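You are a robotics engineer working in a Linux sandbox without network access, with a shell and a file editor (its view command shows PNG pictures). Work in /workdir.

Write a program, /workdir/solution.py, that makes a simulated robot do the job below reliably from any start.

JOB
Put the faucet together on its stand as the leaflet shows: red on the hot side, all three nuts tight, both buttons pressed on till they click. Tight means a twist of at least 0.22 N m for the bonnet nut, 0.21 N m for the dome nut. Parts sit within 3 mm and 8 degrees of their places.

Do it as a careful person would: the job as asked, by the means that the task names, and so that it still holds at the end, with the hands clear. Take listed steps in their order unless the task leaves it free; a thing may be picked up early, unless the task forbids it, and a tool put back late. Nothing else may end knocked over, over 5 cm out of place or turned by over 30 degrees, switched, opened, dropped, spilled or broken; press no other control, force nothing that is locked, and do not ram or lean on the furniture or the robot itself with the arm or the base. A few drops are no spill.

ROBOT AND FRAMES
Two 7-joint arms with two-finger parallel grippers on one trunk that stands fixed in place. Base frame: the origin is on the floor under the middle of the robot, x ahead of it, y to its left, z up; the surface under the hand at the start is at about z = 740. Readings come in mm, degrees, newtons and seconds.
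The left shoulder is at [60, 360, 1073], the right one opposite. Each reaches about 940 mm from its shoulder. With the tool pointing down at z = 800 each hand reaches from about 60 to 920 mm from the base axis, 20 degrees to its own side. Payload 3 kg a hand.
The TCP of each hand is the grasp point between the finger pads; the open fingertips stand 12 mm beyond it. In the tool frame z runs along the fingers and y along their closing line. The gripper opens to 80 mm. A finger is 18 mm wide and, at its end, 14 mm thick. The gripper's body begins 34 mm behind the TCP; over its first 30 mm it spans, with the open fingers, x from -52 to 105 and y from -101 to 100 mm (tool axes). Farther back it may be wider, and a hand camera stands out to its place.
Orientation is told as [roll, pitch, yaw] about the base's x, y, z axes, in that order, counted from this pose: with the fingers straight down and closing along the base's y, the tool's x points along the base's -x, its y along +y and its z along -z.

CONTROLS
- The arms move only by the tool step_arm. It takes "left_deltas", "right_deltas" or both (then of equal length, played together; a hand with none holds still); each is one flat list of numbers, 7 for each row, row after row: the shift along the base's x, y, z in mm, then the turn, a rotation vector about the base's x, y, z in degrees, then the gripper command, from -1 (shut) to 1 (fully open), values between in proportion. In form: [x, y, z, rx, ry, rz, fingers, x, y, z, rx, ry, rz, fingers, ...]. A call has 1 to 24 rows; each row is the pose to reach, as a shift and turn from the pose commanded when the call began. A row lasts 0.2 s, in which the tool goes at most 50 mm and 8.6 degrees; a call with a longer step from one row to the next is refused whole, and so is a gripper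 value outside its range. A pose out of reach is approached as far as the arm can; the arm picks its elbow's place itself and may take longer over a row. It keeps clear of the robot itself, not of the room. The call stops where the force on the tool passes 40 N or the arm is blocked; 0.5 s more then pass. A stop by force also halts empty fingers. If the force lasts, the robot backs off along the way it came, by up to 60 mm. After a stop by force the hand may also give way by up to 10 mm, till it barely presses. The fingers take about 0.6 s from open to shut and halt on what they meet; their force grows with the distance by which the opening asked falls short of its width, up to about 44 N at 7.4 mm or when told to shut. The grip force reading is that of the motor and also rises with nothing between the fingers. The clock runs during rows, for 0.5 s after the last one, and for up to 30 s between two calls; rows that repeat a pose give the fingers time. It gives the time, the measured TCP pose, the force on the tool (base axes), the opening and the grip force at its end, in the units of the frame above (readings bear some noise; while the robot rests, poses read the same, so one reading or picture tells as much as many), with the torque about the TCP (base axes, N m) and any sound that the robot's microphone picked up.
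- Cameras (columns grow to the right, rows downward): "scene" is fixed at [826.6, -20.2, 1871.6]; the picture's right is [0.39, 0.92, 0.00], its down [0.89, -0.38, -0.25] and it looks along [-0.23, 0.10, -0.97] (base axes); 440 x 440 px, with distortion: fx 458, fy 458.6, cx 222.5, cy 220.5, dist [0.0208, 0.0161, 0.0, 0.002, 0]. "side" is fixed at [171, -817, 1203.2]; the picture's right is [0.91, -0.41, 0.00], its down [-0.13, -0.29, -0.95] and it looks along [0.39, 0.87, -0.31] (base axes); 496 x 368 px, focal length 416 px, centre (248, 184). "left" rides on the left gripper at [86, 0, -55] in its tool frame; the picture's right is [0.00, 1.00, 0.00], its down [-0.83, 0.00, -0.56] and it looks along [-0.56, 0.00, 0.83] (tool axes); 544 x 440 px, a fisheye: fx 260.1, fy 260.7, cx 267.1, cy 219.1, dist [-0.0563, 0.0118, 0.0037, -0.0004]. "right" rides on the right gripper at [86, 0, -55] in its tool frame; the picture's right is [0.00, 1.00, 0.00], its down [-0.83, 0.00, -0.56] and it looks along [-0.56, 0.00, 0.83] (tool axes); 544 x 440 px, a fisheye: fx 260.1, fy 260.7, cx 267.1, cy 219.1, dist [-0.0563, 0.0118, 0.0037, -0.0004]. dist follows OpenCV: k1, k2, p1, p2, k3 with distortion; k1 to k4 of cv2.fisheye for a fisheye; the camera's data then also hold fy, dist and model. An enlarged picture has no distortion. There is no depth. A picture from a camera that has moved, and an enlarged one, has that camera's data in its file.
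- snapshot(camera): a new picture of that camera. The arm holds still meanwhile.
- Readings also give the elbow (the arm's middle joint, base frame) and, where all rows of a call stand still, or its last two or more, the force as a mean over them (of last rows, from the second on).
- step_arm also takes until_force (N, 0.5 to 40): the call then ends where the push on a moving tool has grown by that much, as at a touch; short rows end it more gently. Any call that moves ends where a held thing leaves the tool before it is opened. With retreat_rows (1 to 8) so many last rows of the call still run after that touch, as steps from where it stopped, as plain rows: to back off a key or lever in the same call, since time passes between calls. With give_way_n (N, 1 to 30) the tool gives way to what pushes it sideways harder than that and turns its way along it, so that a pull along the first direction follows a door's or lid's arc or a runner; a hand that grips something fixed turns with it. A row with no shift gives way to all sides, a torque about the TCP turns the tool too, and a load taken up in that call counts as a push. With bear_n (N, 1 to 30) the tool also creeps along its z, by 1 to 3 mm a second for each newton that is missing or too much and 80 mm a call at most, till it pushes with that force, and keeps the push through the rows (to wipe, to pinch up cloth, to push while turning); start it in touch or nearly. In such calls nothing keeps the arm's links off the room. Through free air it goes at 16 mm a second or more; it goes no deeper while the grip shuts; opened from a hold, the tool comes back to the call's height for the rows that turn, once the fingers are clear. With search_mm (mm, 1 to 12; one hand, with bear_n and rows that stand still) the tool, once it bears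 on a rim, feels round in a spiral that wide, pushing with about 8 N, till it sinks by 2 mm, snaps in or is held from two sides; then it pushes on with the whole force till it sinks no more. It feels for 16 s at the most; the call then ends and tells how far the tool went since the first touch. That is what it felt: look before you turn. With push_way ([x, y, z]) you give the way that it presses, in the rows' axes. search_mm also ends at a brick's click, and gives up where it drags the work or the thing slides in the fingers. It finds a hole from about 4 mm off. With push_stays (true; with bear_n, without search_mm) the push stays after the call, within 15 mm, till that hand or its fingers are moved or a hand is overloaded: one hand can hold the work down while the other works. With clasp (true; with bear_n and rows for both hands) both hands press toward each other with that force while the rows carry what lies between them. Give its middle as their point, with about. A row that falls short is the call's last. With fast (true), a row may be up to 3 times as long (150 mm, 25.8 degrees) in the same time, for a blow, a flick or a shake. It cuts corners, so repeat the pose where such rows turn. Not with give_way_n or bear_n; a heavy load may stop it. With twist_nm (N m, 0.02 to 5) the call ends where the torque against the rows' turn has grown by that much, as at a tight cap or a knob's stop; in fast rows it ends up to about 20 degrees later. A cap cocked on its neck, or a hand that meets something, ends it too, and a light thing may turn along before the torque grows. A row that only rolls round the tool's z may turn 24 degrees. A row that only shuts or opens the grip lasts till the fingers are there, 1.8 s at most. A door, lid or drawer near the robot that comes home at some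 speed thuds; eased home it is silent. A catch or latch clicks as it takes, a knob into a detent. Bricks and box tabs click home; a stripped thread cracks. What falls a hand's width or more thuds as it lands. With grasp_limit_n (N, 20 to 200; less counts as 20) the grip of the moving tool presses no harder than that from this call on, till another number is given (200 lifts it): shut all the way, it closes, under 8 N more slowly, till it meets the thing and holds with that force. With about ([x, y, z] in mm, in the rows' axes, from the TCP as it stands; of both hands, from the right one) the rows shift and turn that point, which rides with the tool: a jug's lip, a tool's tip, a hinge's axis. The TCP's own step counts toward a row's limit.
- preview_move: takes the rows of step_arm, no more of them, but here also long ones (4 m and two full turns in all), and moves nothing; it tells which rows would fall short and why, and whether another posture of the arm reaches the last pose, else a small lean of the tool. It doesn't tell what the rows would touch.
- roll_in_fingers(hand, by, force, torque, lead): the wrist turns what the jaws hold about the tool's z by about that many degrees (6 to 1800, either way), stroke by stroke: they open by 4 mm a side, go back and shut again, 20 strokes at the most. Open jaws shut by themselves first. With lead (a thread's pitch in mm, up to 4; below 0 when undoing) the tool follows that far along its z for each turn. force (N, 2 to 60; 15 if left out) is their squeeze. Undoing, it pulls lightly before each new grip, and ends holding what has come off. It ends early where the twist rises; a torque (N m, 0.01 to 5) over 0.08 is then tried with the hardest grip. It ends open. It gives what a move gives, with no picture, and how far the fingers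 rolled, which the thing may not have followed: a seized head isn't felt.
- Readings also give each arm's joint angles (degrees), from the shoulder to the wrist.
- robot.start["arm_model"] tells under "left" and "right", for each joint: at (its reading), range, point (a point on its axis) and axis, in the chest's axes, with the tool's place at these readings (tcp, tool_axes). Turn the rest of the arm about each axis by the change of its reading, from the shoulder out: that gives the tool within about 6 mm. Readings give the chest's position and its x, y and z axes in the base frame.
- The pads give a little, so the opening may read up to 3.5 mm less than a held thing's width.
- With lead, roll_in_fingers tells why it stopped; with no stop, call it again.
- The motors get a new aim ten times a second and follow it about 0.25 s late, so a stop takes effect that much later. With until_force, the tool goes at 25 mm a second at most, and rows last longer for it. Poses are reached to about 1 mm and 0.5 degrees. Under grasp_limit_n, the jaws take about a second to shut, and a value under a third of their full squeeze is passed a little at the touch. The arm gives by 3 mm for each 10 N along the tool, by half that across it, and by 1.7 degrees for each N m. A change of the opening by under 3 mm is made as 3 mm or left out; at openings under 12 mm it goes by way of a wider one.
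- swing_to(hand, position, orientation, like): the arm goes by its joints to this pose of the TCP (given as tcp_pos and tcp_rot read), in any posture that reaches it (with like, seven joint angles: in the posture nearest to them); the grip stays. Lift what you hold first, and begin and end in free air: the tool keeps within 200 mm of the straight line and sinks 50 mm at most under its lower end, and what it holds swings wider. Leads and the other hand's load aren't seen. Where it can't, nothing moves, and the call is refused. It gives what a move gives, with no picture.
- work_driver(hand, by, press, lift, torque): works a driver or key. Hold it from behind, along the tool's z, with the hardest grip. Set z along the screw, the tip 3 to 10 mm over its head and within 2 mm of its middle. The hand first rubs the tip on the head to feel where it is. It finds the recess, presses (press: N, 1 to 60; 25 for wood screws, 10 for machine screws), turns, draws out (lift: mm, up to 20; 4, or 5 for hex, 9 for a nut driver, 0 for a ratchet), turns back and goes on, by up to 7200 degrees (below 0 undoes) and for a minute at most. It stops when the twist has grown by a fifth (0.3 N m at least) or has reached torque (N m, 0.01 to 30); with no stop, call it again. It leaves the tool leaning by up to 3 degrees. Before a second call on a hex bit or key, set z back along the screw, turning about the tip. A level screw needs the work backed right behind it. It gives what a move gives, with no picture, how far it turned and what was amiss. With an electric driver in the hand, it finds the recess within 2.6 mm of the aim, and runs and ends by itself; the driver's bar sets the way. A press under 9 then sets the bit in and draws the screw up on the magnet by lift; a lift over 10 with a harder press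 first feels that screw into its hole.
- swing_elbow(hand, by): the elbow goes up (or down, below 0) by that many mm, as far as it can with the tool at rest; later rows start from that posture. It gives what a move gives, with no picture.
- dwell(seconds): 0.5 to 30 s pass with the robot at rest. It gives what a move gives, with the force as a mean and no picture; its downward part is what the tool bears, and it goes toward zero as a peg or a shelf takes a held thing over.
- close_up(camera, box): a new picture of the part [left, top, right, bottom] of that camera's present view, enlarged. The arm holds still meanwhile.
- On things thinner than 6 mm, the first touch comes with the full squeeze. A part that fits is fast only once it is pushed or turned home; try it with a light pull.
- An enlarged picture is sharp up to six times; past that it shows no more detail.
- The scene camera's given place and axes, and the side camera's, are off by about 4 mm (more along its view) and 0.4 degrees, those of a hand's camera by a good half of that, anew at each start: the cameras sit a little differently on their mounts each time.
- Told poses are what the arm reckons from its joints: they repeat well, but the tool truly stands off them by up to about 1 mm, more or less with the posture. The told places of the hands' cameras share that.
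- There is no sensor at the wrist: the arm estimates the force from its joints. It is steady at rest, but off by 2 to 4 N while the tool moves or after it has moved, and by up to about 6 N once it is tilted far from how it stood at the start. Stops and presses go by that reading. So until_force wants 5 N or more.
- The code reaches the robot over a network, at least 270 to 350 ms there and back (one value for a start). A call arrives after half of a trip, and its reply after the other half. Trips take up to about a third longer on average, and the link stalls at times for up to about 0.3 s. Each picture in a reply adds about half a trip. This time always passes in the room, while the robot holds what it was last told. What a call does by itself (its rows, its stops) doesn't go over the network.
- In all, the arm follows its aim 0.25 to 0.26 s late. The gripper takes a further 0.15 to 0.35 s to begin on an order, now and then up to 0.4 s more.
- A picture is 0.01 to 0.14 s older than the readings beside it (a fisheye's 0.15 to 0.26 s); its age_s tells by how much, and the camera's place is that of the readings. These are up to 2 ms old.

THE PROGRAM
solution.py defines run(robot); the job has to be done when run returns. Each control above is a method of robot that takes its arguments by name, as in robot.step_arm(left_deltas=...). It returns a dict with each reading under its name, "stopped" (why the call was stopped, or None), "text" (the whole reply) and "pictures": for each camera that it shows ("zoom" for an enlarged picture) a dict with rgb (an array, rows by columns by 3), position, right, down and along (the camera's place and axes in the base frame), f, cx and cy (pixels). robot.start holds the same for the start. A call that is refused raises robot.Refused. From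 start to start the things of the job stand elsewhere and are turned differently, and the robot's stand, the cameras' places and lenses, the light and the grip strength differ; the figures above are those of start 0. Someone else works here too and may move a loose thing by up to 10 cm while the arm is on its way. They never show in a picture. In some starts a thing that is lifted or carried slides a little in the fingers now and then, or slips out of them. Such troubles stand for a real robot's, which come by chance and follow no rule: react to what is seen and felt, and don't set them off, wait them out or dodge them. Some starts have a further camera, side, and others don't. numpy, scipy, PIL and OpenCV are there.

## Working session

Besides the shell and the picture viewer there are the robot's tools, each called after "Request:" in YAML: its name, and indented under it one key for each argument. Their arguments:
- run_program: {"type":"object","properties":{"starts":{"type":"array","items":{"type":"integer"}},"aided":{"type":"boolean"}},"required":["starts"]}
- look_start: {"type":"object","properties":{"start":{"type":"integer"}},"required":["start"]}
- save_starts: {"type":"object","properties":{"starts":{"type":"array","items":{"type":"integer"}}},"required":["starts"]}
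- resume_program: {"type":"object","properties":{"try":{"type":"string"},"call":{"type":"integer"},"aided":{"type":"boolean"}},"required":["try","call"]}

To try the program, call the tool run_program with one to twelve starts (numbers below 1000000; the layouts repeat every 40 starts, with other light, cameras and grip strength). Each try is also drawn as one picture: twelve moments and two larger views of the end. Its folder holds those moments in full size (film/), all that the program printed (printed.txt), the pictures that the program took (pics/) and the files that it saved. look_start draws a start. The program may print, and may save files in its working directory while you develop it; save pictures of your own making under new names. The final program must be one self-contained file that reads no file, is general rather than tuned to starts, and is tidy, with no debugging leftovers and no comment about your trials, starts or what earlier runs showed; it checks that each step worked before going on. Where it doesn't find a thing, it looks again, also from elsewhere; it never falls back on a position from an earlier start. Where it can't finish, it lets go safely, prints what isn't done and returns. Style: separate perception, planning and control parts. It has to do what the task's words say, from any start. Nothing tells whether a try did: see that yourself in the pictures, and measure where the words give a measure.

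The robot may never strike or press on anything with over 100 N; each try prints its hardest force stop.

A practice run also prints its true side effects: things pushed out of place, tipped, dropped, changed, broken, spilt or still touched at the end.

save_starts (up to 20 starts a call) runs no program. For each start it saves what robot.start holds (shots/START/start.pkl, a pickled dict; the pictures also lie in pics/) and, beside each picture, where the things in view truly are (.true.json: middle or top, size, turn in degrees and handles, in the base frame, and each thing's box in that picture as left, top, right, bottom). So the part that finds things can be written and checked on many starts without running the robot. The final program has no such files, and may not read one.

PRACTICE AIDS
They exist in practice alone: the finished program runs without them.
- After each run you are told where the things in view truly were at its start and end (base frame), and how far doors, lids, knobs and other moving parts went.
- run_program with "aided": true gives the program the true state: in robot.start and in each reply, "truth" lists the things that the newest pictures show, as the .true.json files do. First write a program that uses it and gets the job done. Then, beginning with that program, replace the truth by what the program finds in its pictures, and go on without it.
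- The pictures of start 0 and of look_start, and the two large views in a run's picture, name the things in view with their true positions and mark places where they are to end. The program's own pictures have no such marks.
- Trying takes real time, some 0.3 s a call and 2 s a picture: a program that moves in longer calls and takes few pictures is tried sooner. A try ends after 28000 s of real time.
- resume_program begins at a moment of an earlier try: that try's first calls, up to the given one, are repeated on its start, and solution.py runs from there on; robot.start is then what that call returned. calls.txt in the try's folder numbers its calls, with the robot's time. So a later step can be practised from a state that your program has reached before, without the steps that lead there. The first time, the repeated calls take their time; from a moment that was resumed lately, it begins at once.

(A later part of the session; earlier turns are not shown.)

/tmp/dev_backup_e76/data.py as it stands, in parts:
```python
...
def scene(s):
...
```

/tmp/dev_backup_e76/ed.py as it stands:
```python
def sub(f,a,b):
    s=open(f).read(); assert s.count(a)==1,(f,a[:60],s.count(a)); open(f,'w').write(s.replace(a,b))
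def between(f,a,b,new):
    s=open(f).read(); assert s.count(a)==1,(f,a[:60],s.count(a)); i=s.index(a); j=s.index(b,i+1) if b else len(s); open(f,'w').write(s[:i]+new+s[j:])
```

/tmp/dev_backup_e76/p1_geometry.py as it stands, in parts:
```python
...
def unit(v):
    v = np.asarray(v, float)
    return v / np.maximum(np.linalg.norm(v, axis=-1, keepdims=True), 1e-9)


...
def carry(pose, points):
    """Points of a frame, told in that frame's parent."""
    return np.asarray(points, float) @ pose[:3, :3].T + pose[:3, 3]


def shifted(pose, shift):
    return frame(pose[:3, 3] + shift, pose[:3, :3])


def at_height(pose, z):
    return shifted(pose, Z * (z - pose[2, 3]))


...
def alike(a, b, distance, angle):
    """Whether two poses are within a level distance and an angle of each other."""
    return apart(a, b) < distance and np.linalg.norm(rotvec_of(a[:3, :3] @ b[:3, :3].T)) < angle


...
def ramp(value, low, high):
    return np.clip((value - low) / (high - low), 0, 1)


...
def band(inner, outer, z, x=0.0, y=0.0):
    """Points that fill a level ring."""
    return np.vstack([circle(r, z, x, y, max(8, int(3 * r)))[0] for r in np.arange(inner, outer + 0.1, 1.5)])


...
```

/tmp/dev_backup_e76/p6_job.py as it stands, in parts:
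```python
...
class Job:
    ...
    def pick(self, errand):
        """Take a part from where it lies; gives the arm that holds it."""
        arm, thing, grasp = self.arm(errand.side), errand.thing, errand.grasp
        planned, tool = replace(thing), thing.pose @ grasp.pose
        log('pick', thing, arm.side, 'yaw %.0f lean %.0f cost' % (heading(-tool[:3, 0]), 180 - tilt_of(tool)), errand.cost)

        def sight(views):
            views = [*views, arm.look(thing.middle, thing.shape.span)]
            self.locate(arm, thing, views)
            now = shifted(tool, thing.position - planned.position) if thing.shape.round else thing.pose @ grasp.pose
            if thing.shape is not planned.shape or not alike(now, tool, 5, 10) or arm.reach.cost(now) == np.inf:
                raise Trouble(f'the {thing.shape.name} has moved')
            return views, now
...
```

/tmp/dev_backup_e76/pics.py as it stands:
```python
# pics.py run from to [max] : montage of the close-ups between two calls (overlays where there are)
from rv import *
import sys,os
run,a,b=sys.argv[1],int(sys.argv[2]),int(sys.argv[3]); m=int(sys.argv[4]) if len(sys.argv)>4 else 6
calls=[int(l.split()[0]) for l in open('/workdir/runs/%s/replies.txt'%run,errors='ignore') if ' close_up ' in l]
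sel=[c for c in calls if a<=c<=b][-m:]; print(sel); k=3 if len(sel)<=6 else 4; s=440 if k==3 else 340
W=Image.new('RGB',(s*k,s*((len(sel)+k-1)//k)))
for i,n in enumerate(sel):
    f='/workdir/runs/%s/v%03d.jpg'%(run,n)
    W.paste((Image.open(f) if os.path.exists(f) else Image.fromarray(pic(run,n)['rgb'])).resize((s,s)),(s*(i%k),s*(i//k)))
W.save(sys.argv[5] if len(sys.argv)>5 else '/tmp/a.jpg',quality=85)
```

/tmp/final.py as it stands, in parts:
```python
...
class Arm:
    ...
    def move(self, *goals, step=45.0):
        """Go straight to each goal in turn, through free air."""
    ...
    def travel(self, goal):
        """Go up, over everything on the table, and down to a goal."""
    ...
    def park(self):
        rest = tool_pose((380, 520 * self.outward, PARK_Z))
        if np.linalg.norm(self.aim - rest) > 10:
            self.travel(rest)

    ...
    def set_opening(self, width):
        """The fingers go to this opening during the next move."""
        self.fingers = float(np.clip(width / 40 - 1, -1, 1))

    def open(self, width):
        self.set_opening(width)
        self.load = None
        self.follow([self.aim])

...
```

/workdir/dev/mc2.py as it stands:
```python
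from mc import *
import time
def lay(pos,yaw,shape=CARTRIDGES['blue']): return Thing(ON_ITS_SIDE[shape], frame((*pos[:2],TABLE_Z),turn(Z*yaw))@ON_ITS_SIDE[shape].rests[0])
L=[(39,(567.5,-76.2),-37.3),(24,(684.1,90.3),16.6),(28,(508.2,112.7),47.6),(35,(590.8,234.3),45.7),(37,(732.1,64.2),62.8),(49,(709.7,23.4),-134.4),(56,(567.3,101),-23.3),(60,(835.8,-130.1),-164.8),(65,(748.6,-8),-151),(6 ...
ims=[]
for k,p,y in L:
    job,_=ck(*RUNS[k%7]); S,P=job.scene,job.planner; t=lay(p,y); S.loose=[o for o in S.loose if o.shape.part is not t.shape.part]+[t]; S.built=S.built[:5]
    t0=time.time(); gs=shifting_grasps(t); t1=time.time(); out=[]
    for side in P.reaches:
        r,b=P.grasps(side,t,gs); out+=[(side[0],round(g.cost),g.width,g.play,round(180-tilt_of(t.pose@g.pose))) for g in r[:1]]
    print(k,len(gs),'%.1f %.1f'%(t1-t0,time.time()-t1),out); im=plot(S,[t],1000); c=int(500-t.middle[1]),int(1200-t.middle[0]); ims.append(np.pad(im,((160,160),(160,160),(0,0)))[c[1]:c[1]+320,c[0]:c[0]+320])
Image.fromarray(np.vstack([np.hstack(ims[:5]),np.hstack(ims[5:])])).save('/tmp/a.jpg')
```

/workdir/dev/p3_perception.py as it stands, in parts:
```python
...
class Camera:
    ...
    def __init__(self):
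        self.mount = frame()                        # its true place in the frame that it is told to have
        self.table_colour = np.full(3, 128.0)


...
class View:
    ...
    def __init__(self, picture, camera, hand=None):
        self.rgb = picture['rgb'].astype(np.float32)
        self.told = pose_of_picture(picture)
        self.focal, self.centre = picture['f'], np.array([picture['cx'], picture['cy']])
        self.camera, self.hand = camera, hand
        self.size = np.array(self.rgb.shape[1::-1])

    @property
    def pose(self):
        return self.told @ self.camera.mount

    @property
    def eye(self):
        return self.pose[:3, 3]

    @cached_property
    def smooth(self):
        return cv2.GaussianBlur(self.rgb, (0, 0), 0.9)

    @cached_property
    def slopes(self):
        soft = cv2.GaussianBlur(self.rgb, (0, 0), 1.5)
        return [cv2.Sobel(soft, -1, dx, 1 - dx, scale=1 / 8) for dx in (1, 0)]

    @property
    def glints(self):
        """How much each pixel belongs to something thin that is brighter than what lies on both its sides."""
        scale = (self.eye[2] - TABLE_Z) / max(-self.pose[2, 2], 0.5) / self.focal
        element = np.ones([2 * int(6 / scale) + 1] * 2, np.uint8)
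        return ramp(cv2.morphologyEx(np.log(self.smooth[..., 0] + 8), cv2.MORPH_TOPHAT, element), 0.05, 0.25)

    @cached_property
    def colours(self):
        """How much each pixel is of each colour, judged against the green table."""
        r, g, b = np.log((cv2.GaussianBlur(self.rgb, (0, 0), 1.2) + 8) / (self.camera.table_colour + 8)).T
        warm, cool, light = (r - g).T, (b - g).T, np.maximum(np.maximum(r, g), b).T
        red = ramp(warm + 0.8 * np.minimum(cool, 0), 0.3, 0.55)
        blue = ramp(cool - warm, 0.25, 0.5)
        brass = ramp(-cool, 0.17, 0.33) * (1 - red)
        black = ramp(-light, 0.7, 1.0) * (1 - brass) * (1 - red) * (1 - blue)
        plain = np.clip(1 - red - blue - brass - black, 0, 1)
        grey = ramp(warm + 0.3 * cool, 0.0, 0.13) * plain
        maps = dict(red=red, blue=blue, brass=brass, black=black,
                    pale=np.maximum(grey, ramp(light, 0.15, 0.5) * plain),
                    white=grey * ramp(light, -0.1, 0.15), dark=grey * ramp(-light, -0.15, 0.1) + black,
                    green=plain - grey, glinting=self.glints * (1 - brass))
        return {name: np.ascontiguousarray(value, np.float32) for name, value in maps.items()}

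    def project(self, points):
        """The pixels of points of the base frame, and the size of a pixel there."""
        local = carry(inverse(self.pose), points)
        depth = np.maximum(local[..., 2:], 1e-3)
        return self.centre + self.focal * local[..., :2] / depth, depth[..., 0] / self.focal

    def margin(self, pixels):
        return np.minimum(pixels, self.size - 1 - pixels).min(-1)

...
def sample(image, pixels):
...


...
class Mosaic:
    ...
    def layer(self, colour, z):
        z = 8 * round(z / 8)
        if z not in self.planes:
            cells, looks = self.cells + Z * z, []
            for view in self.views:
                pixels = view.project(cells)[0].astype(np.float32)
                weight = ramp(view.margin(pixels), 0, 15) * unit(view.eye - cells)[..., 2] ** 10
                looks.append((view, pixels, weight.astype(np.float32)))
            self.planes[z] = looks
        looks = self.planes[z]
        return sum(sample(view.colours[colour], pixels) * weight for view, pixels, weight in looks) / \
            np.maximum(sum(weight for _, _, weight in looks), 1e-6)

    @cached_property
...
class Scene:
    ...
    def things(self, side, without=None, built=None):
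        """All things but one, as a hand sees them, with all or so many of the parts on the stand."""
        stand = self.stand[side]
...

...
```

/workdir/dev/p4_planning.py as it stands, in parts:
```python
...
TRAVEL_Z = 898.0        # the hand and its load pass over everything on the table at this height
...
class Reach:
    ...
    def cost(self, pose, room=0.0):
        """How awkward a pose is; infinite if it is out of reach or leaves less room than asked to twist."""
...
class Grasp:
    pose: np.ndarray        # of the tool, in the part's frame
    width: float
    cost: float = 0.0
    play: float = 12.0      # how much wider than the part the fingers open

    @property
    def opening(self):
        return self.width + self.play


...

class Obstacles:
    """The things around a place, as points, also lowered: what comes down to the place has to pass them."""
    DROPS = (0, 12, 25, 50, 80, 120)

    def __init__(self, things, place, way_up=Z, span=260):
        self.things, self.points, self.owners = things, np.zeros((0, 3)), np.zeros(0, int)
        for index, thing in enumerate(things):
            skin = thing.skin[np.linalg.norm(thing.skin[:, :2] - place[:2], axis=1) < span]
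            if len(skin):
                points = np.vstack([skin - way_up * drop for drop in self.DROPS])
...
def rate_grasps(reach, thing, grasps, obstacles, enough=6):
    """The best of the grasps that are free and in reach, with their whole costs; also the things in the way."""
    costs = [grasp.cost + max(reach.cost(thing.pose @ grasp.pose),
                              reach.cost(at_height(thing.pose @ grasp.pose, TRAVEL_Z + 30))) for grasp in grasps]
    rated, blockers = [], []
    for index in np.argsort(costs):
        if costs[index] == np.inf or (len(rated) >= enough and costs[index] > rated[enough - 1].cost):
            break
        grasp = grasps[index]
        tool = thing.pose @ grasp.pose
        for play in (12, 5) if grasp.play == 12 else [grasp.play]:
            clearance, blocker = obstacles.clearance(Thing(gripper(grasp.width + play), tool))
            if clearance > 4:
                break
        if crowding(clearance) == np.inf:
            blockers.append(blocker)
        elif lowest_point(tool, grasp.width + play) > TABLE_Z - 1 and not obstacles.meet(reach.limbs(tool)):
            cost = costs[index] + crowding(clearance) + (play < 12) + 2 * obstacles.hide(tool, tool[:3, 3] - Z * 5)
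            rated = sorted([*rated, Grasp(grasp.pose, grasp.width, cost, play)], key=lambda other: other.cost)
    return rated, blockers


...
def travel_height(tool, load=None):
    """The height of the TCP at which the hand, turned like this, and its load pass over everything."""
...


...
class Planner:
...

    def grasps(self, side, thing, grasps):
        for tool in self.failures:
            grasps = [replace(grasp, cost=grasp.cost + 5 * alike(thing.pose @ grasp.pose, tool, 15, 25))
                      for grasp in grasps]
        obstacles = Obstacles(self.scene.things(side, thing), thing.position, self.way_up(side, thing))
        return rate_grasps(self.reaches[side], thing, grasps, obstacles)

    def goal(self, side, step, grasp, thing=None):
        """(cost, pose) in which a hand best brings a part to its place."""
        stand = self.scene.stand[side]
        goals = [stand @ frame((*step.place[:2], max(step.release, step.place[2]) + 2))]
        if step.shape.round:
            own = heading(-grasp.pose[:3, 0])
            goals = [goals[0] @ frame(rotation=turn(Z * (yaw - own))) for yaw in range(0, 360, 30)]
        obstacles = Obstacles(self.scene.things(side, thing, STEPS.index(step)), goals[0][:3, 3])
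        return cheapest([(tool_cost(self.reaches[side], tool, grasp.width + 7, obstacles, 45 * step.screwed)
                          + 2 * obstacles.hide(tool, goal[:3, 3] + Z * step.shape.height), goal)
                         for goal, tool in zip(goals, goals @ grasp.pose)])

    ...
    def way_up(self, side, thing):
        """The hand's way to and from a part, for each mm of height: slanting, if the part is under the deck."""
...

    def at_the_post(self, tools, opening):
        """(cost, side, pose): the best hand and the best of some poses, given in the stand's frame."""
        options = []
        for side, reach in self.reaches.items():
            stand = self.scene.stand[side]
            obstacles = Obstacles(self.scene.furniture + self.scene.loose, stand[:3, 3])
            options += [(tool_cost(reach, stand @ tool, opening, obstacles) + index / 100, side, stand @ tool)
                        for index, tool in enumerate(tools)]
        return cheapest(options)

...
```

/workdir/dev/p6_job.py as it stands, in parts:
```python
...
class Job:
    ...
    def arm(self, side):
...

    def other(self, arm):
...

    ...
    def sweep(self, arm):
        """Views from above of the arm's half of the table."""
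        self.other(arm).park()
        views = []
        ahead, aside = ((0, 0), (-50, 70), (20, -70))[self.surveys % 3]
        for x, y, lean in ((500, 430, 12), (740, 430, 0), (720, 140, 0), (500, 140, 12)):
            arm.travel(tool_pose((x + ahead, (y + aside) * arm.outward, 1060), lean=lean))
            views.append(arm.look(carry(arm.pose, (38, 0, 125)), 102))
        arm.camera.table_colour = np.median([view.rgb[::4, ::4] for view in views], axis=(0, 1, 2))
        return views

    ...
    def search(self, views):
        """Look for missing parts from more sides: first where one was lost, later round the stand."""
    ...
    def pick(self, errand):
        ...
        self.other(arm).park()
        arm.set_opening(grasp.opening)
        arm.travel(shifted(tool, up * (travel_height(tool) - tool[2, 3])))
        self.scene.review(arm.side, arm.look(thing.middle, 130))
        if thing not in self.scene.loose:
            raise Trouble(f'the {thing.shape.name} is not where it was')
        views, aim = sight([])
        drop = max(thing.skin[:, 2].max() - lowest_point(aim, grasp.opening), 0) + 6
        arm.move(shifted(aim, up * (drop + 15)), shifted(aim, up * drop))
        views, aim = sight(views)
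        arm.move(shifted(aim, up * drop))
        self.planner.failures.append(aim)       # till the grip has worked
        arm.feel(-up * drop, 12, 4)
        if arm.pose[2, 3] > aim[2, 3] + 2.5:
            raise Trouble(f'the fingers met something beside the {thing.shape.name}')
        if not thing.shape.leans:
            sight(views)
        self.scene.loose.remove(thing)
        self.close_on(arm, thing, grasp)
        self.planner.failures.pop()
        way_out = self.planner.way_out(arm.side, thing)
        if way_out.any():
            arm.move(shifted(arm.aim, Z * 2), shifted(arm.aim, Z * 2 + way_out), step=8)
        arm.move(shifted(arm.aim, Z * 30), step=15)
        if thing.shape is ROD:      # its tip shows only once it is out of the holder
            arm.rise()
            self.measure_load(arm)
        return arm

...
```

View /tmp/m.png

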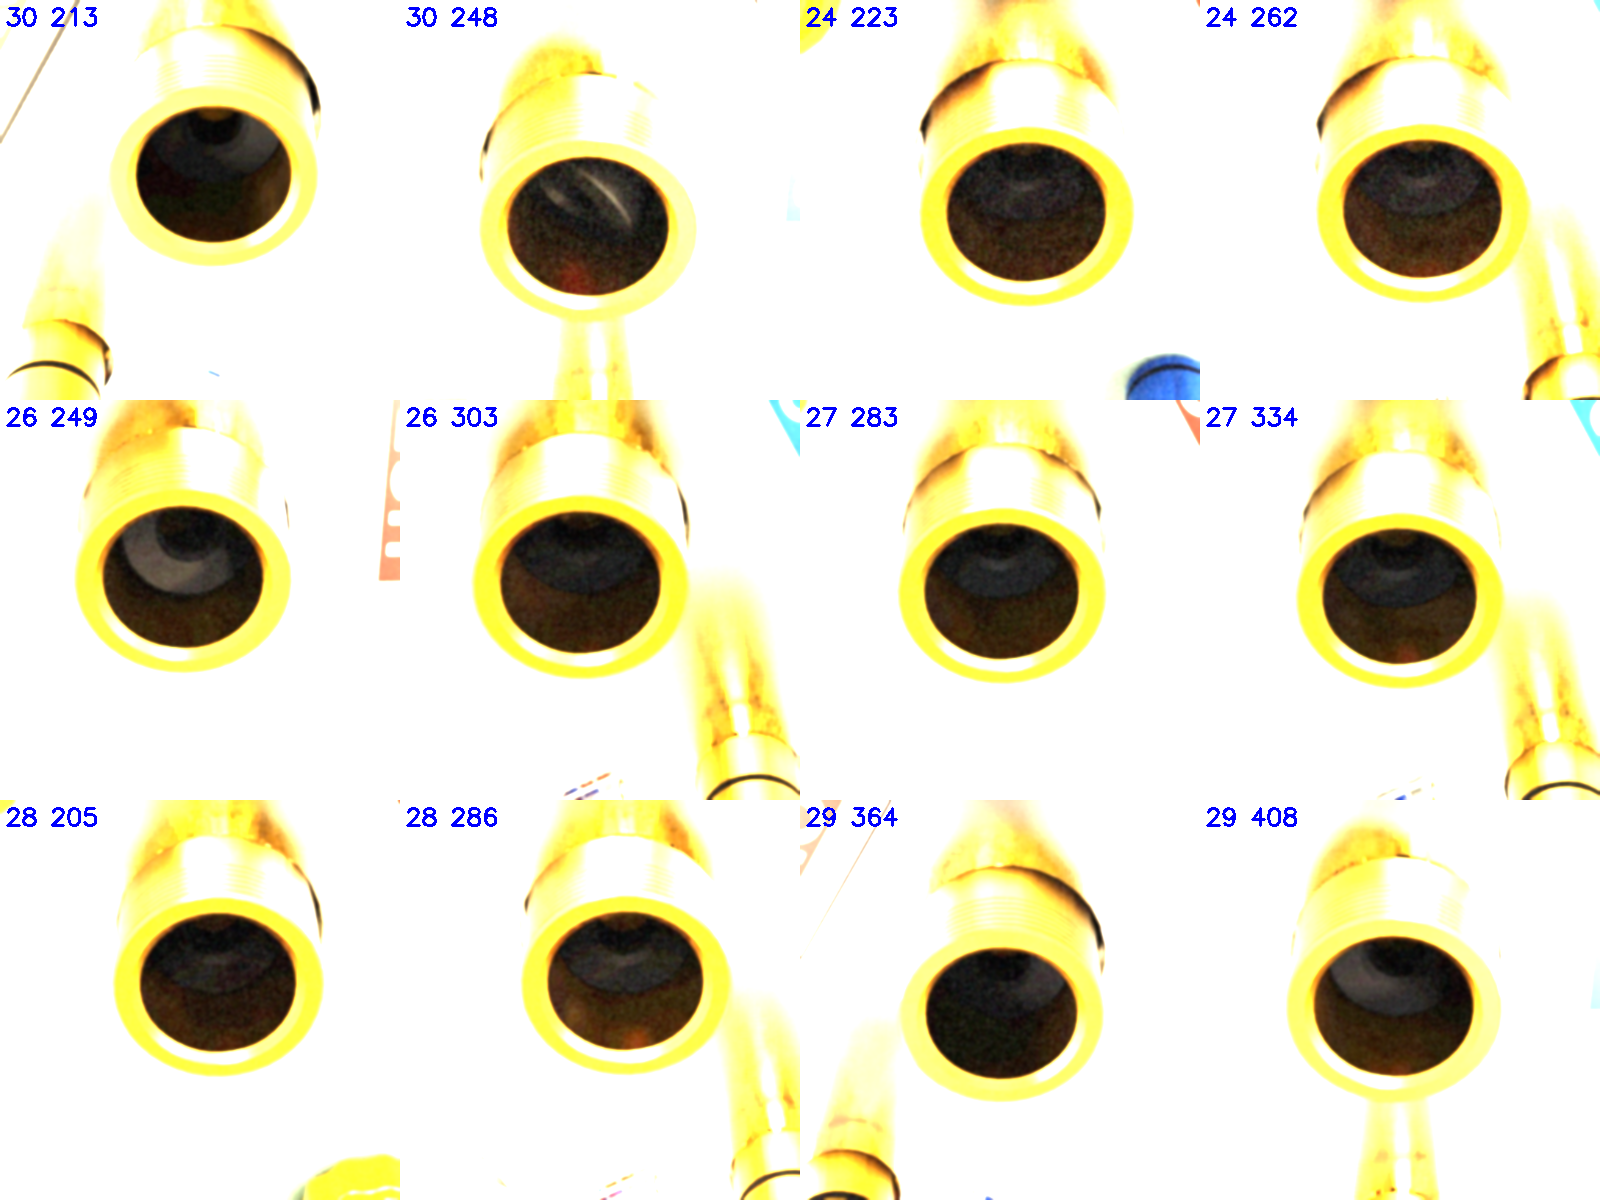

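```bash
cd /workdir/runs/062_start30; python - <<'E'
import glob,os
fs=sorted(int(os.path.basename(f).split('_')[0]) for f in glob.glob('pics/*_zoom.png'))
L=[l.split() for l in open('calls.txt')]
k=0;prev=0;out=[]
for l in L:
    t=float(l[1]); s=f"{l[0]}:{t-prev:.1f}"; prev=t
    if l[3]=='close_up': s+=f"[P{fs[k]}]"; k+=1
    out.append(s)
print(' '.join(out[148:215]))
E
cd ..; ls -d */ | wc -l; ls */replies.txt | wc -l; ls */replies.txt | tail -30 | tr '\n' ' '; f=$(ls 05*/replies.txt | tail -8 | head -1); echo $f; head -c 1500 $f; d=$(dirname $f); grep -n -A14 "pick.*valve seat" $d/printed.txt | cut -c1-200 | head -50
```

```text
149:0.6[P183] 150:0.9[P184] 151:2.2 152:0.5[P186] 153:1.6 154:1.6 155:0.6[P189] 156:2.0 157:0.6[P191] 158:1.7 159:3.0 160:1.3 161:0.8[P196] 162:2.4 163:1.3 164:1.3 165:1.2 166:2.1 167:1.7 168:1.8 169:1.9 170:1.2 171:1.9 172:2.5 173:2.5 174:2.5 175:2.0 176:1.8 177:0.6[P213] 178:6.6 179:0.8[P216] 180:1.9[P217] 181:2.2 182:0.5[P219] 183:1.9 184:1.6 185:0.5[P222] 186:2.1 187:0.6[P224] 188:2.4 189:5.2 190:1.5 191:0.5[P229] 192:2.3 193:1.3 194:1.3 195:1.2 196:2.2 197:1.2 198:1.6 199:1.9 200:4.4 201:4.8 202:2.3 203:1.8 204:2.5 205:2.5 206:2.6 207:2.0 208:1.8 209:0.5[P248] 210:13.5 211:4.2 212:0.6[P252] 213:0.8[P253] 214:5.6 215:0.6[P255]
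148
87
054_start19/replies.txt 054_start41/replies.txt 054_start42/replies.txt 054_start43/replies.txt 054_start47/replies.txt 055_start17/replies.txt 056_start42/replies.txt 057_start12/replies.txt 057_start41/replies.txt 057_start44/replies.txt 057_start45/replies.txt 057_start46/replies.txt 057_start48/replies.txt 057_start49/replies.txt 057_start50/replies.txt 057_start51/replies.txt 057_start53/replies.txt 058_start52/replies.txt 058_start54/replies.txt 058_start55/replies.txt 058_start56/replies.txt 058_start57/replies.txt 058_start58/replies.txt 058_start59/replies.txt 058_start86/replies.txt 058_start88/replies.txt 058_start93/replies.txt 059_start54/replies.txt 060_start56/replies.txt 061_start57/replies.txt 058_start56/replies.txt
1 step_arm r rows9 [-182.4, -314.7, -83.2, 0.0, 0.0, 0.0, 1.0] {} -> [379.5, -519.0, 1059.9] [0.2, -0.1, 0.0] F[-0.1, 1.2, -0.6] o79.9 j[-7, -36, -18, 153, -12, 62, -17] 
2 step_arm l rows5 [-3.3, 204.8, -8.0, 0.0, 11.9, 0.0, 1.0] {} -> [500.2, 429.2, 1059.9] [0.1, 12.0, 0.0] F[-0.9, -0.5, -2.2] o79.9 j[-2, -10, -6, 129, -3, 72, -7] 
3 close_up l
   truth []
4 step_arm l rows6 [239.9, 0.5, 0.1, -0.1, -12.0, 0.0, 1.0] {} -> [741.3, 430.2, 1060.6] [-0.1, 0.1, 0.3] F[-1.3, -0.9, -0.5] o79.9 j[-2, 25, -5, 85, 2, 70, -7] 
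5 close_up l
   truth []
6 step_arm l rows7 [-20.8, -290.1, -0.4, 0.1, -0.1, -0.2, 1.0] {} -> [719.0, 140.1, 1059.0] [0.1, 0.0, -0.2] F[-1.2, -0.4, -0.7] o79.9 j[17, 27, 2, 82, -1, 70, 19] 
7 close_up l
   truth []
8 step_arm l rows5 [-219.4, -0.1, 0.6, -0.0, 12.0, 0.1, 1.0] {} -> [499.9, 140.0, 1060.9] [0.1, 11.5, -0.1] F[-2.6, -1.2, 0.3] o79.9 j[19, -3, 6, 122, 5, 72, 22] 
9 close_up l
   truth []
10 step_arm l rows9 [-119.9, 380.0, -0.5, -0.1, -11.7, 0.1, 1.0] {} -> [379.7, 519.6, 1059.1] [-0.1, 0.2, -0.1] F[-1.4, 0.0, -1.1] o79.9 j[-3, -36, -22, 152, -14, 63, -15] 
11 step_arm r rows4 [120.3, 89.4, 0.1, -0.1, 12.1, 0.0, 1.0] {} -> [500.8, -429.5, 1060.3] [-0.1, 12.3, -0.1] F[-0.5, -0.8, 0.3] o79.9 j[2, -10, -10, 129, -3, 73, -6] 
12 close_up r
   truth []
13 step_arm r rows6 [239.5, -0.3, -0.2, 0.1, -12.2, 0.1, 1.0] {} -> [739.9, -430.7, 1059.5] [-0.2, 0.0, -0.1] F[0.2, -1.6, 1.7] o79.9 j[1, 25, -8, 86, 4, 69, -8] 
14 close_up r
   truth []
15 step_arm r rows43:[170] pick valve seat@[493.  -9. 740.] y-0.0 t0.0 s0.66 left yaw -90 lean 0 cost 3.90
44-[181]   gripped 17.10 35.9
45-[182]   in hand valve seat@[493.2  -9.5 740. ] y0.0 t0.2 s0.63 shift [ 0.    0.   -0.22] turn 0.00 err [-0.8 -0.5  0. ] tilt 0
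46-[186]   in hand valve seat@[675.4 100.2 877. ] y30.2 t0.2 s0.53 shift [-0.    0.    0.32] turn 0.00 err [ 0.3 -0.8 -0. ] tilt 0
47-[188]   aligned 0 [-0.19  0.31  0.09] [-0.1  -0.1   0.08]
48-[189]     drive [ 0.21 -0.49  0.09] [-0.8 -1.4  1.3]
49-[189]   sank to 25.09 [0. 0. 0.]
50-[189]     drive [ 0.21 -0.49  0.09] [-0.8 -1.4  1.3]
51-[189]   released at 25.09 clicks 0
52-[198]     drive [0.17 0.08 3.6 ] [ 0.1 -0.6 -0.6]
53-[199]   pressed the valve seat on the hot side left -0.40 clicks 0 err [-0.4  0.2  0. ] tilt 0
54-[200] checkpoint step3
55:[200] pick valve seat@[801.5  56.7 740. ] y-0.0 t0.0 s0.45 left yaw 180 lean 16 cost 5.01
56-[209]   gripped 17.40 36.2
57-[210]   in hand valve seat@[802.   56.3 740. ] y-0.0 t0.3 s0.36 shift [-0.03  0.    0.1 ] turn 0.00 err [-1.1  0.3  0. ] tilt 0
58-[212]   in hand valve seat@[801.8  56.7 769.5] y-0.0 t0.3 s0.46 shift [ 0.02  0.   -0.06] turn 0.00 err [-1.3  0.7  0.5] tilt 0
59-[212] set down at [450.   0. 740.]
60-[215]   in hand valve seat@[450.5  -0.  800.4] y89.9 t0.1 s0.44 shift [ 0.01  0.   -0.03] turn 0.00 err [-0.5 -1.1  0.4] tilt 0
61-[217]     drive [0.41 0.63 3.02] [-2.  -0.7 -0.6]
62:[219] pick valve seat@[450.   0. 740.] y90.0 t0.0 s0.00 right yaw 90 lean 0 cost 3.93
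63-[229]   gripped 17.40 35.8
64-[230]   in hand valve seat@[451.1   1.5 739.9] y90.0 t0.2 s0.56 shift [ 0.    0.   -0.14] turn 0.00 err [ 0.   0.4 -0.1] tilt 0
65-[234]   in hand valve seat@[675.9  -0.3 876.3] y90.2 t0.2 s0.51 shift [ 0.   -0.   -0.09] turn 0.00 err [-0.1  0.6  0.3] tilt 0
66-[236]   aligned 0 [0.13 0.26 0.59] [-0.2   0.2   0.13]
67-[239]     drive [-0.17 -0.44  0.99] [-1.1 -0.6  0.9]
68-[239]   sank to 25.99 [0. 0. 0.]
69-[244]     drive [ 0.03 -0.24  0.99] [-2.2  0.4 -0.5]
70-[244]   released at 25.99 clicks 0
71-[253]     drive [ 0.43 -0.33  4.4 ] [-1.1 -0.6  0.9]
72-[255]   pressed the valve seat on the cold side right 0.40 clicks 0 err [ 0.8  0.2 -2. ] tilt 16
73-[256] checkpoint step4
74-[256] shut in blue button@[ 878.1 -232.3  740. ] y0.0 t0.0 s0.62 trim sleeve@[880.7  22.8 740. ] y0.0 t0.0 s0.54
75-[256] pick blue button@[ 878.1 -232.3  740. ] y0.0 t0.0 s0.62 right yaw 30 lean 28 cost 6.21
76-[265]   gripped 20.40 36.2
```

```bash
cd /workdir/runs/062_start30; python - <<'E'
import cv2,numpy as np
T=[]
for n in (248,252,318,358):
    im=cv2.imread(f'pics/{n:03d}_zoom.png').astype(np.float32)
    if n==248: im=im[170:470,110:410]
    if n==252: continue
    if n==318: im=im[180:290,110:220]
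    im=cv2.resize(im,(540,540),interpolation=cv2.INTER_CUBIC)
    im=cv2.GaussianBlur(im,(0,0),3 if n==248 else 1); im=np.clip((np.maximum(im,0)/(28 if n==248 else 120))**0.9*255,0,255).astype(np.uint8); T.append(im)
cv2.imwrite('/tmp/m.png',np.hstack(T))
E
```

```text
(no output)
```

View /tmp/m.png

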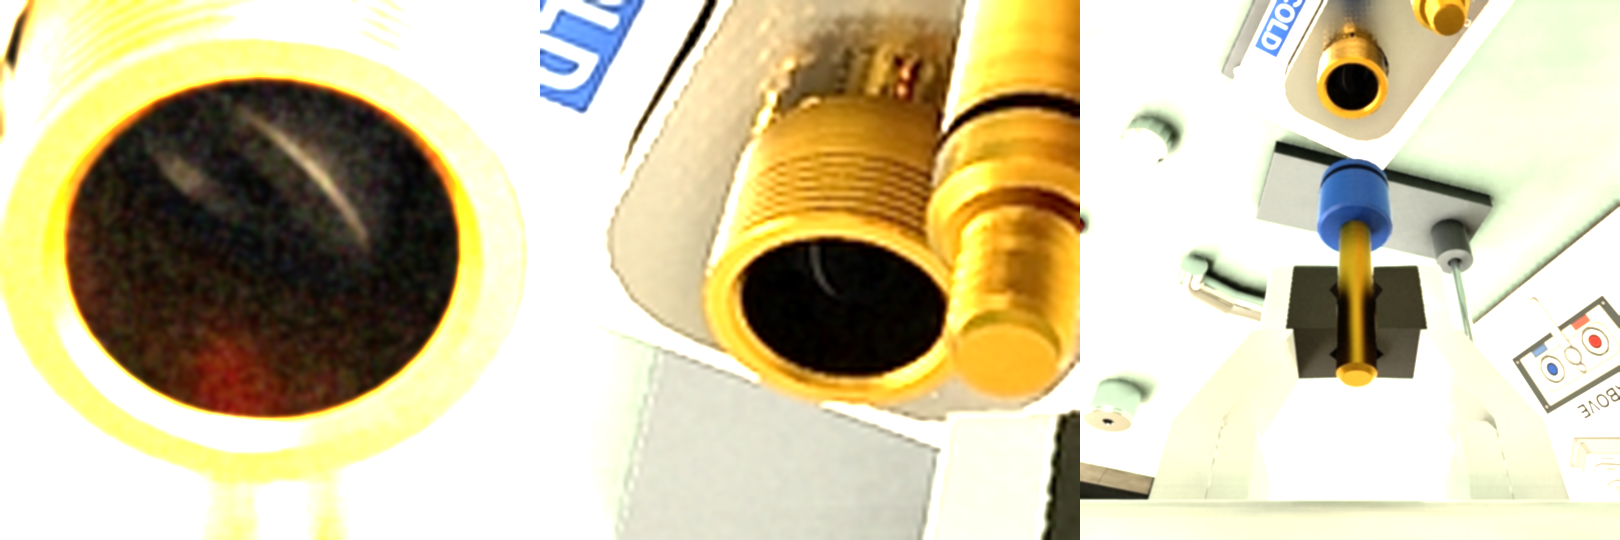

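```bash
cd /workdir/runs; python - <<'E'
import glob,re,os
rows=[]
for f in sorted(glob.glob('*/printed.txt')):
    L=open(f).read().splitlines()
    for i,l in enumerate(L):
        if 'pressed the valve seat' in l:
            m=re.search(r'(left|right) (\S+) clicks.*err (\[.*\]) tilt (\d+)',l)
            if not m: continue
            k=max([j for j in range(max(0,i-12),i) if 'released at' in L[j]],default=None)
            if k is None: continue
            h=[j for j in range(max(0,k-12),k) if 'in hand' in L[j]]
            e=re.search(r'err (.*)',L[h[-1]]) if h else None
            al=[j for j in range(max(0,k-12),k) if 'aligned' in L[j]]
            call=lambda j:int(L[j][1:L[j].index(']')])
            rows.append((int(m[4]),f[:-12],m[1],m[2],m[3],re.sub(r'\s+',' ',L[k-1])[:70],re.sub(r'\s+',' ',L[k])[:26],call(k)-call(al[-1]) if al else -1,e[1][:28] if e else ''))
print(len(rows))
for r in sorted(rows,reverse=True)[:14]: print(*r)
import collections
print(collections.Counter((r[7],r[0]>3) for r in rows))
E
```

```text
116
19 041_start4 right 0.20 [ 0.5 -0.2 -2. ] [208] drive [ 0.29 -0.19 -0.34] [ 0.6 -0.1 0.9] [208] released at 24.66 cl 1 [-0.5  0.3  0.9] tilt 1
18 043_start5 right 0.40 [ 0.1  0.5 -2. ] [169] drive [ 0.24 -0.2 0.43] [-0.9 0.5 1.8] [169] released at 25.43 cl 2 [0.3 0.4 0.6] tilt 0
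17 054_start19 right -0.30 [-1.9 -0.1 -2. ] [194] drive [ 0.34 -0.1 0.34] [1.1 0.5 1. ] [194] released at 25.34 cl 1 [-1.2  0.9 -0.3] tilt 0
17 046_start16 left 0.20 [ 1.2 -0.4 -2. ] [190] drive [-0.18 -0.39 0.17] [-1.1 -1.9 -1.4] [190] released at 25.17 cl 2 [-0.   0.4  0.7] tilt 0
16 058_start56 right 0.40 [ 0.8  0.2 -2. ] [244] drive [ 0.03 -0.24 0.99] [-2.2 0.4 -0.5] [244] released at 25.99 cl 8 [-0.1  0.6  0.3] tilt 0
15 043_start4 right 0.10 [ 0.8  0.  -2. ] [192] drive [0.16 0.11 0.16] [ 0.8 -1.2 0.9] [192] released at 25.16 cl 1 [ 0.5 -1.   1.5] tilt 0
14 046_start14 right 1.10 [-0.4 -1.  -2. ] [303] drive [0.58 0.33 1.89] [-0.5 1.2 0.6] [303] released at 26.89 cl 4 [ 0.2 -0.6  0.6] tilt 0
0 058_start93 right 0.40 [0.1 0.4 0. ] [259] drive [0.51 0.3 0.89] [ 2.5 3.5 11.3] [260] released at 25.89 cl 16 [0.1 0.6 0.3] tilt 1
0 058_start93 right 0.30 [-0.1  0.4 -0. ] [321] drive [ 1.03 -0.53 0.98] [ 0.9 -3.5 11.1] [322] released at 26.08 cl 12 [0.1 0.8 0.3] tilt 0
0 058_start86 right 0.60 [-0.4  0.1  0. ] [155] drive [ 0.24 -0.19 0.19] [-0.4 2. 0.3] [155] released at 25.19 cl 1 [ 0.7 -0.4 -0.2] tilt 0
0 058_start86 right 0.50 [-0.9  0.1 -0. ] [192] drive [0.09 0.13 1.17] [ 0.9 -1. 3.3] [192] released at 26.17 cl 9 [ 0.8 -0.6  1. ] tilt 0
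0 058_start59 right -0.00 [ 0.  -0.6  0. ] [323] drive [0.06 0.26 0.54] [-1.5 -0.1 6.1] [324] released at 25.54 cl 18 [-0.1  0.4 -0.2] tilt 0
0 058_start59 left 0.40 [ 0.3 -0.6 -0. ] [275] drive [-0.09 -0.05 0.31] [ 0.4 -1.2 4.3] [275] released at 25.31 cl 2 [0.2 0.3 0.3] tilt 0
0 058_start57 right -0.00 [-1.6  0.4  0. ] [291] drive [-0.16 -0.18 0.41] [-0.5 -0.2 0.5] [291] released at 25.41 cl 2 [-0.  -1.   0.4] tilt 0
Counter({(1, False): 42, (2, False): 13, (11, False): 9, (8, False): 7, (5, False): 6, (12, False): 5, (14, False): 4, (18, False): 4, (3, False): 3, (1, True): 3, (4, False): 3, (17, False): 3, (6, False): 2, (2, True): 2, (15, False): 2, (16, False): 2, (10, False): 1, (7, False): 1, (4, True): 1, (-1, False): 1, (8, True): 1, (9, False): 1})
```

```bash
cd /workdir/dev; cp -r /workdir/dev /tmp/dev_backup_e82 2>/dev/null; grep -n "colours\[\|\.colours\|\.rgb\|way_up" p*.py pics.py off.py rv.py x*.py t65.py mc2.py t57.py t60.py 2>/dev/null | cut -c1-170; cat t60.py | head -40; cat t65.py | head -30; cat rv.py
```

```text
p3_perception.py:23:        self.rgb = picture['rgb'].astype(np.float32)
p3_perception.py:27:        self.size = np.array(self.rgb.shape[1::-1])
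p3_perception.py:39:        return cv2.GaussianBlur(self.rgb, (0, 0), 0.9)
p3_perception.py:43:        soft = cv2.GaussianBlur(self.rgb, (0, 0), 1.5)
p3_perception.py:56:        r, g, b = np.log((cv2.GaussianBlur(self.rgb, (0, 0), 1.2) + 8) / (self.camera.table_colour + 8)).T
p3_perception.py:105:        keep = np.ones(self.rgb.shape[:2], np.uint8)
p3_perception.py:117:        view.colours = {name: value * keep for name, value in self.colours.items()}
p3_perception.py:258:            values.append(sample(view.colours[colour], pixels[None])[0][seen])
p3_perception.py:290:        return sum(sample(view.colours[colour], pixels) * weight for view, pixels, weight in looks) / \
p3_perception.py:473:    return sample(view.colours['black'], view.project(carry(mouth, band(1, 9, 0)))[0][None]).mean() > 0.4
p3_perception.py:517:        values = np.array([sample(view.colours[colour], spots) for view, spots in zip(views, pixels)])
p4_planning.py:218:    def __init__(self, things, place, way_up=Z, span=260):
p4_planning.py:223:                points = np.vstack([skin - way_up * drop for drop in self.DROPS])
p4_planning.py:416:        obstacles = Obstacles(self.scene.things(side, thing), thing.position, self.way_up(side, thing))
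p4_planning.py:543:    def way_up(self, side, thing):
p6_job.py:45:        arm.camera.table_colour = np.median([view.rgb[::4, ::4] for view in views], axis=(0, 1, 2))
p6_job.py:141:        planned, tool, up = replace(thing), thing.pose @ grasp.pose, self.planner.way_up(arm.side, thing)
rv.py:21:    for a,vs in zip(job.arms,(V[:4],V[4:])): a.camera.table_colour=np.median([v.rgb[::4,::4] for v in vs],axis=(0,1,2))
x40.py:25:    def rec(arm, v, tag): data.append(dict(side=arm.side, tag=tag, rgb=v.rgb.astype(np.uint8), told=v.told, f=v.focal, c=v.centre, hand=v.hand.pose, opening=arm
x44.py:6:        arm.set_opening(50); arm.move(shifted(home, Z * 30)); v = arm.look(top, 22); Image.fromarray(v.rgb.astype(np.uint8)).save('d_%s.png' % tag)
# first-survey regression
from rv import *
import sys,time
lib.log=lambda *a,**k:None
TRUE = {'gasket': 'deck gasket', 'spout': 'faucet spout', 'handle': 'faucet handle', 'red button': 'red index button', 'blue button': 'blue index button'}
for run in sys.argv[1:]:
    t0=time.time(); s=int(run.split('start')[1])%40; T=[]
    for f in glob.glob('/workdir/shots/%d/pics/*.true.json'%s): j=json.load(open(f)); T+=j.get('things',j)
    try: job,V=survey_of(run)
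    except Exception as e: print(run,'EXC',repr(e)[:80]); continue
    S=job.scene; S.take_stock('right',V); S.expect_rod()
    def off(t):
        m=carry(t.pose,(t.shape.skin.min(0)+t.shape.skin.max(0))/2); return min([np.linalg.norm(m-o['centre']) for o in T if o['name']==TRUE.get(t.shape.name,t.shape.name)],default=-1)
    bad=[(nm(t.shape),t.middle.round().tolist(),round(float(t.score),2),round(off(t))) for t in S.loose if off(t)>9]
    low=sorted([t for t in S.loose+S.furniture if t.shape is not ROD],key=lambda t:t.score)[:2]
    print(run,'%.0fs'%(time.time()-t0),'miss',[x.name for x in S.missing()],len(S.furniture),'leaf',[round(heading(t.pose[:,0])) for t in S.furniture if t.shape is LEAFLET],'bad',bad,'low',[(t.shape.name,round(float(t.score),2)) for t in low],flush=True)
from rv import *
import sys,time
def lay(shape,pos,yaw): return Thing(ON_ITS_SIDE[shape], frame((*pos[:2],TABLE_Z),turn(Z*yaw))@ON_ITS_SIDE[shape].rests[0])
def plan(job,t):
    S,P=job.scene,job.planner; S.loose.append(t); step=[s for s in STEPS if s.shape is t.shape.part][0]; t0=time.time()
    e=P.fetching(step) or P.shifting([t]); S.loose.remove(t)
    if e: tool=e.thing.pose@e.grasp.pose; print(t,'->',e.thing is t,e.side,'cost %.1f width %.0f lean %.0f yaw %.0f'%(e.cost,e.grasp.width,180-tilt_of(tool),heading(-tool[:3,0])),'%.1fs'%(time.time()-t0))
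    else: print(t,'NONE','%.1fs'%(time.time()-t0))
job,_=ck('058_start54','drop4'); plan(job,lay(CARTRIDGES['red'],(530,96.4),-156))
job,_=ck('058_start57','step5'); job.scene.loose=[t for t in job.scene.loose if t.shape is not CARTRIDGES['blue']]; plan(job,lay(CARTRIDGES['blue'],(735,-86.3),-83))
#job,_=ck('058_start56','drop7'); print(job.scene.stand['right'][:3,3]); plan(job,Thing(BONNET,frame((627.7,57.9,746))))
from off import *
import json,re
def pic(run,n):
    calls=[int(l.split()[0]) for l in open('/workdir/runs/%s/replies.txt'%run,errors='ignore') if ' close_up ' in l]
    f=sorted(glob.glob('/workdir/runs/%s/pics/*_zoom.json'%run),key=lambda x:int(x.split('/')[-1].split('_')[0]))[calls.index(n)]
    j={k:np.array(v) if isinstance(v,list) else v for k,v in json.load(open(f)).items()}; j['rgb']=np.array(Image.open(f.replace('.json','.png')).convert('RGB')); return j
def state(run,n,side):
    last=None
    for l in open('/workdir/runs/%s/replies.txt'%run,errors='ignore'):
        m=re.match(r'(\d+) (?:step_arm|swing_to) (.) .*-> (\[.*?\]) (\[.*?\]) F.*? o([\d.]+) ',l)
        if m and int(m[1])<=n and m[2]==side[0]: last=m
    return frame(eval(last[3]),Rotation.from_euler('xyz',eval(last[4]),degrees=True).as_matrix()@TOOL_DOWN),float(last[5])
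def view(job,run,n,side):
    pose,o=state(run,n,side); return View(pic(run,n),job.arm(side).camera,Thing(gripper(o),pose))
def survey_of(run):
    """Rebuild the first survey of a run."""
    job,_=ck('046_start10','step1'); S=Scene(); job.scene=S; job.planner=Planner(S,{a.side:a.reach for a in job.arms})
    for a in job.arms: a.camera=Camera()
    cu=[(int(l.split()[0]),'left' if l.split()[2]=='l' else 'right') for l in open('/workdir/runs/%s/replies.txt'%run,errors='ignore') if ' close_up ' in l]
    V=[view(job,run,n,s) for n,s in cu[:8]]
    for a,vs in zip(job.arms,(V[:4],V[4:])): a.camera.table_colour=np.median([v.rgb[::4,::4] for v in vs],axis=(0,1,2))
    guess=Mosaic(V).candidates(STAND,1)[0]
    ends=[int(m) for m in re.findall(r'\[(\d+)\] calibrated',open('/workdir/runs/%s/printed.txt'%run,errors='ignore').read())][:2]
    for arm,lo,hi in ((job.arms[1],cu[7][0],ends[0]),(job.arms[0],ends[0],ends[1])):
        vs=[view(job,run,n,s) for n,s in cu if lo<n<=hi]
        job.circle=lambda *a: vs; job.calibrate(arm,guess)
    del job.circle
    return job,V
def views_between(job,run,a,b):
    cu=[(int(l.split()[0]),'left' if l.split()[2]=='l' else 'right') for l in open('/workdir/runs/%s/replies.txt'%run,errors='ignore') if ' close_up ' in l]
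    return [view(job,run,n,s) for n,s in cu if a<n<=b]
def around(V,p,half=110,size=320,z=None,n=4):
    vs=sorted([v for v in V if v.shows(np.array(p,float),25)],key=lambda v:np.linalg.norm(v.eye-p))[:n]
    return [ortho(v,frame(p,turn(Z*90)),half,size,step=1000) for v in vs]+[np.zeros((size,size,3),np.uint8)]*(n-len(vs))
```

```bash
cd /workdir/dev; cat > e83.py <<'E'
from ed import *
f='p3_perception.py'
sub(f,"""        self.rgb = picture['rgb'].astype(np.float32)
""","""        self.rgb = picture['rgb']
""")
sub(f,"""    @cached_property
    def smooth(self):
        return cv2.GaussianBlur(self.rgb, (0, 0), 0.9)

    @cached_property
    def slopes(self):
        soft = cv2.GaussianBlur(self.rgb, (0, 0), 1.5)
        return [cv2.Sobel(soft, -1, dx, 1 - dx, scale=1 / 8) for dx in (1, 0)]
""","""    def blurred(self, width):
        return cv2.GaussianBlur(self.rgb.astype(np.float32), (0, 0), width)

    @cached_property
    def smooth(self):
        return self.blurred(0.9)

    @cached_property
    def slopes(self):
        soft = self.blurred(1.5)
        return [cv2.Sobel(soft, -1, dx, 1 - dx, scale=1 / 8) for dx in (1, 0)]
""")
sub(f,'''        """How much each pixel is of each colour, judged against the green table."""
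        r, g, b = np.log((cv2.GaussianBlur(self.rgb, (0, 0), 1.2) + 8) / (self.camera.table_colour + 8)).T
''','''        """How much each pixel is of each colour (0 to 255), judged against the green table."""
        r, g, b = np.log((self.blurred(1.2) + 8) / (self.camera.table_colour + 8)).T
''')
sub(f,"""        return {name: np.ascontiguousarray(value, np.float32) for name, value in maps.items()}
""","""        return {name: np.ascontiguousarray(np.rint(255 * value.clip(0, 1)), np.uint8) for name, value in maps.items()}

    def share(self, colour, pixels):
        \"\"\"How much some pixels are of a colour: 0 to 1.\"\"\"
        return sample(self.colours[colour], pixels) / np.float32(255)
""")
sub(f,"values.append(sample(view.colours[colour], pixels[None])[0][seen])","values.append(view.share(colour, pixels[None])[0][seen])")
sub(f,"return sample(view.colours['black'], view.project(carry(mouth, band(1, 9, 0)))[0][None]).mean() > 0.4","return view.share('black', view.project(carry(mouth, band(1, 9, 0)))[0][None]).mean() > 0.4")
sub(f,"np.array([sample(view.colours[colour], spots) for view, spots in zip(views, pixels)])","np.array([view.share(colour, spots) for view, spots in zip(views, pixels)])")
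between(f,"""        if z not in self.planes:
""","""    @cached_property
    def table(self):""","""        if z not in self.planes:
            cells, sums, weights = self.cells + Z * z, {}, 1e-6
            for view in self.views:
                pixels = view.project(cells)[0].astype(np.float32)
                weight = (ramp(view.margin(pixels), 0, 15) * unit(view.eye - cells)[..., 2] ** 10).astype(np.float32)
                sums = {name: sums.get(name, 0) + view.share(name, pixels) * weight for name in view.colours}
                weights += weight
            self.planes[z] = {name: total / weights for name, total in sums.items()}
        return self.planes[z][colour]

""")

f='p4_planning.py'
sub(f,"""    play: float = 12.0      # how much wider than the part the fingers open
""","""    play: float = 12.0      # how much wider than the part the fingers open
    slant: np.ndarray = 0.0     # the hand's level shift for each mm of height, near the part
""")
sub(f,'''class Obstacles:
''','''def lift(height, slant):
    """The shift by which the hand gets so high over a part: slanting, till it is clear of the deck."""
    return Z * height + slant * min(height, 70)


class Obstacles:
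''')
sub(f,"""    def __init__(self, things, place, way_up=Z, span=260):
        self.things, self.points, self.owners = things, np.zeros((0, 3)), np.zeros(0, int)
""","""    def __init__(self, things, place, slant=0.0, span=260):
        self.things, self.slant, self.points, self.owners = things, slant, np.zeros((0, 3)), np.zeros(0, int)
""")
sub(f,"skin - way_up * drop for","skin - lift(drop, slant) for")
sub(f,"""    costs = [grasp.cost + max(reach.cost(thing.pose @ grasp.pose),
                              reach.cost(at_height(thing.pose @ grasp.pose, TRAVEL_Z + 30))) for grasp in grasps]
""","""    tools = [thing.pose @ grasp.pose for grasp in grasps]
    highs = [shifted(tool, lift(TRAVEL_Z + 30 - tool[2, 3], obstacles.slant)) for tool in tools]
    costs = [grasp.cost + max(reach.cost(tool), reach.cost(high)) for grasp, tool, high in zip(grasps, tools, highs)]
""")
sub(f,"""        grasp = grasps[index]
        tool = thing.pose @ grasp.pose
        for play""","""        grasp, tool = grasps[index], tools[index]
        for play""")
sub(f,"""            rated = sorted([*rated, Grasp(grasp.pose, grasp.width, cost, play)], key=lambda other: other.cost)
""","""            rated.append(Grasp(grasp.pose, grasp.width, cost, play, obstacles.slant))
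            rated.sort(key=lambda other: other.cost)
""")
between(f,"""    def grasps(self, side, thing, grasps):
""","""    def goal(self""",'''    def grasps(self, side, thing, grasps):
        """Rate some grasps, but for those that keep failing. A part under the deck may be come at on a slant."""
        failed = [sum(alike(thing.pose @ grasp.pose, tool, 15, 25) for tool in self.failures) for grasp in grasps]
        grasps = [replace(grasp, cost=grasp.cost + 5 * count) for grasp, count in zip(grasps, failed) if count < 3]
        others, way_out = self.scene.things(side, thing), self.way_out(side, thing)
        rated, blockers = rate_grasps(self.reaches[side], thing, grasps, Obstacles(others, thing.position))
        if way_out.any():
            obstacles = Obstacles(others, thing.position, 0.6 * unit(way_out))
            rated += [replace(grasp, cost=grasp.cost + 2)
                      for grasp in rate_grasps(self.reaches[side], thing, grasps, obstacles)[0]]
        return sorted(rated, key=lambda grasp: grasp.cost), blockers

''')
between(f,"""    def way_up(self, side, thing):
""","""    def at_the_post(""","")

f='p6_job.py'
sub(f,"""        planned, tool, up = replace(thing), thing.pose @ grasp.pose, self.planner.way_up(arm.side, thing)
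""","""        planned, tool = replace(thing), thing.pose @ grasp.pose
""")
sub(f,"""        self.other(arm).park()
        arm.set_opening(grasp.opening)
        arm.travel(shifted(tool, up * (travel_height(tool) - tool[2, 3])))
""","""        def over(pose, height):
            return shifted(pose, lift(height, grasp.slant))

        self.other(arm).park()
        arm.set_opening(grasp.opening)
        with self.planner.trying(tool):
            arm.travel(over(tool, travel_height(tool) - tool[2, 3]))
""")
between(f,"""        arm.move(shifted(aim, up * (drop + 15)), shifted(aim, up * drop))
""","""        way_out = self.planner.way_out""","""        with self.planner.trying(aim):
            arm.move(over(aim, 70), over(aim, drop + 15), over(aim, drop)) if drop < 55 and np.any(grasp.slant) else None
        XXX
""")
E
grep -n "^from\|^import" p1_geometry.py; cat ed.py; grep -n "def alike" -A5 p1_geometry.py
```

```text
7:from contextlib import suppress
8:from copy import copy
9:from dataclasses import dataclass, field, replace
10:from functools import cached_property
12:import cv2
13:import numpy as np
14:from scipy.spatial import cKDTree
15:from scipy.spatial.transform import Rotation
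def sub(f,a,b):
    s=open(f).read(); assert s.count(a)==1,(f,a[:60],s.count(a)); open(f,'w').write(s.replace(a,b))
def between(f,a,b,new):
    s=open(f).read(); assert s.count(a)==1,(f,a[:60],s.count(a)); i=s.index(a); j=s.index(b,i+1) if b else len(s); open(f,'w').write(s[:i]+new+s[j:])
81:def alike(a, b, distance, angle):
82-    """Whether two poses are within a level distance and an angle of each other."""
83-    return apart(a, b) < distance and np.linalg.norm(rotvec_of(a[:3, :3] @ b[:3, :3].T)) < angle
84-
85-
86-def wrap(angle, period=360.0):
```

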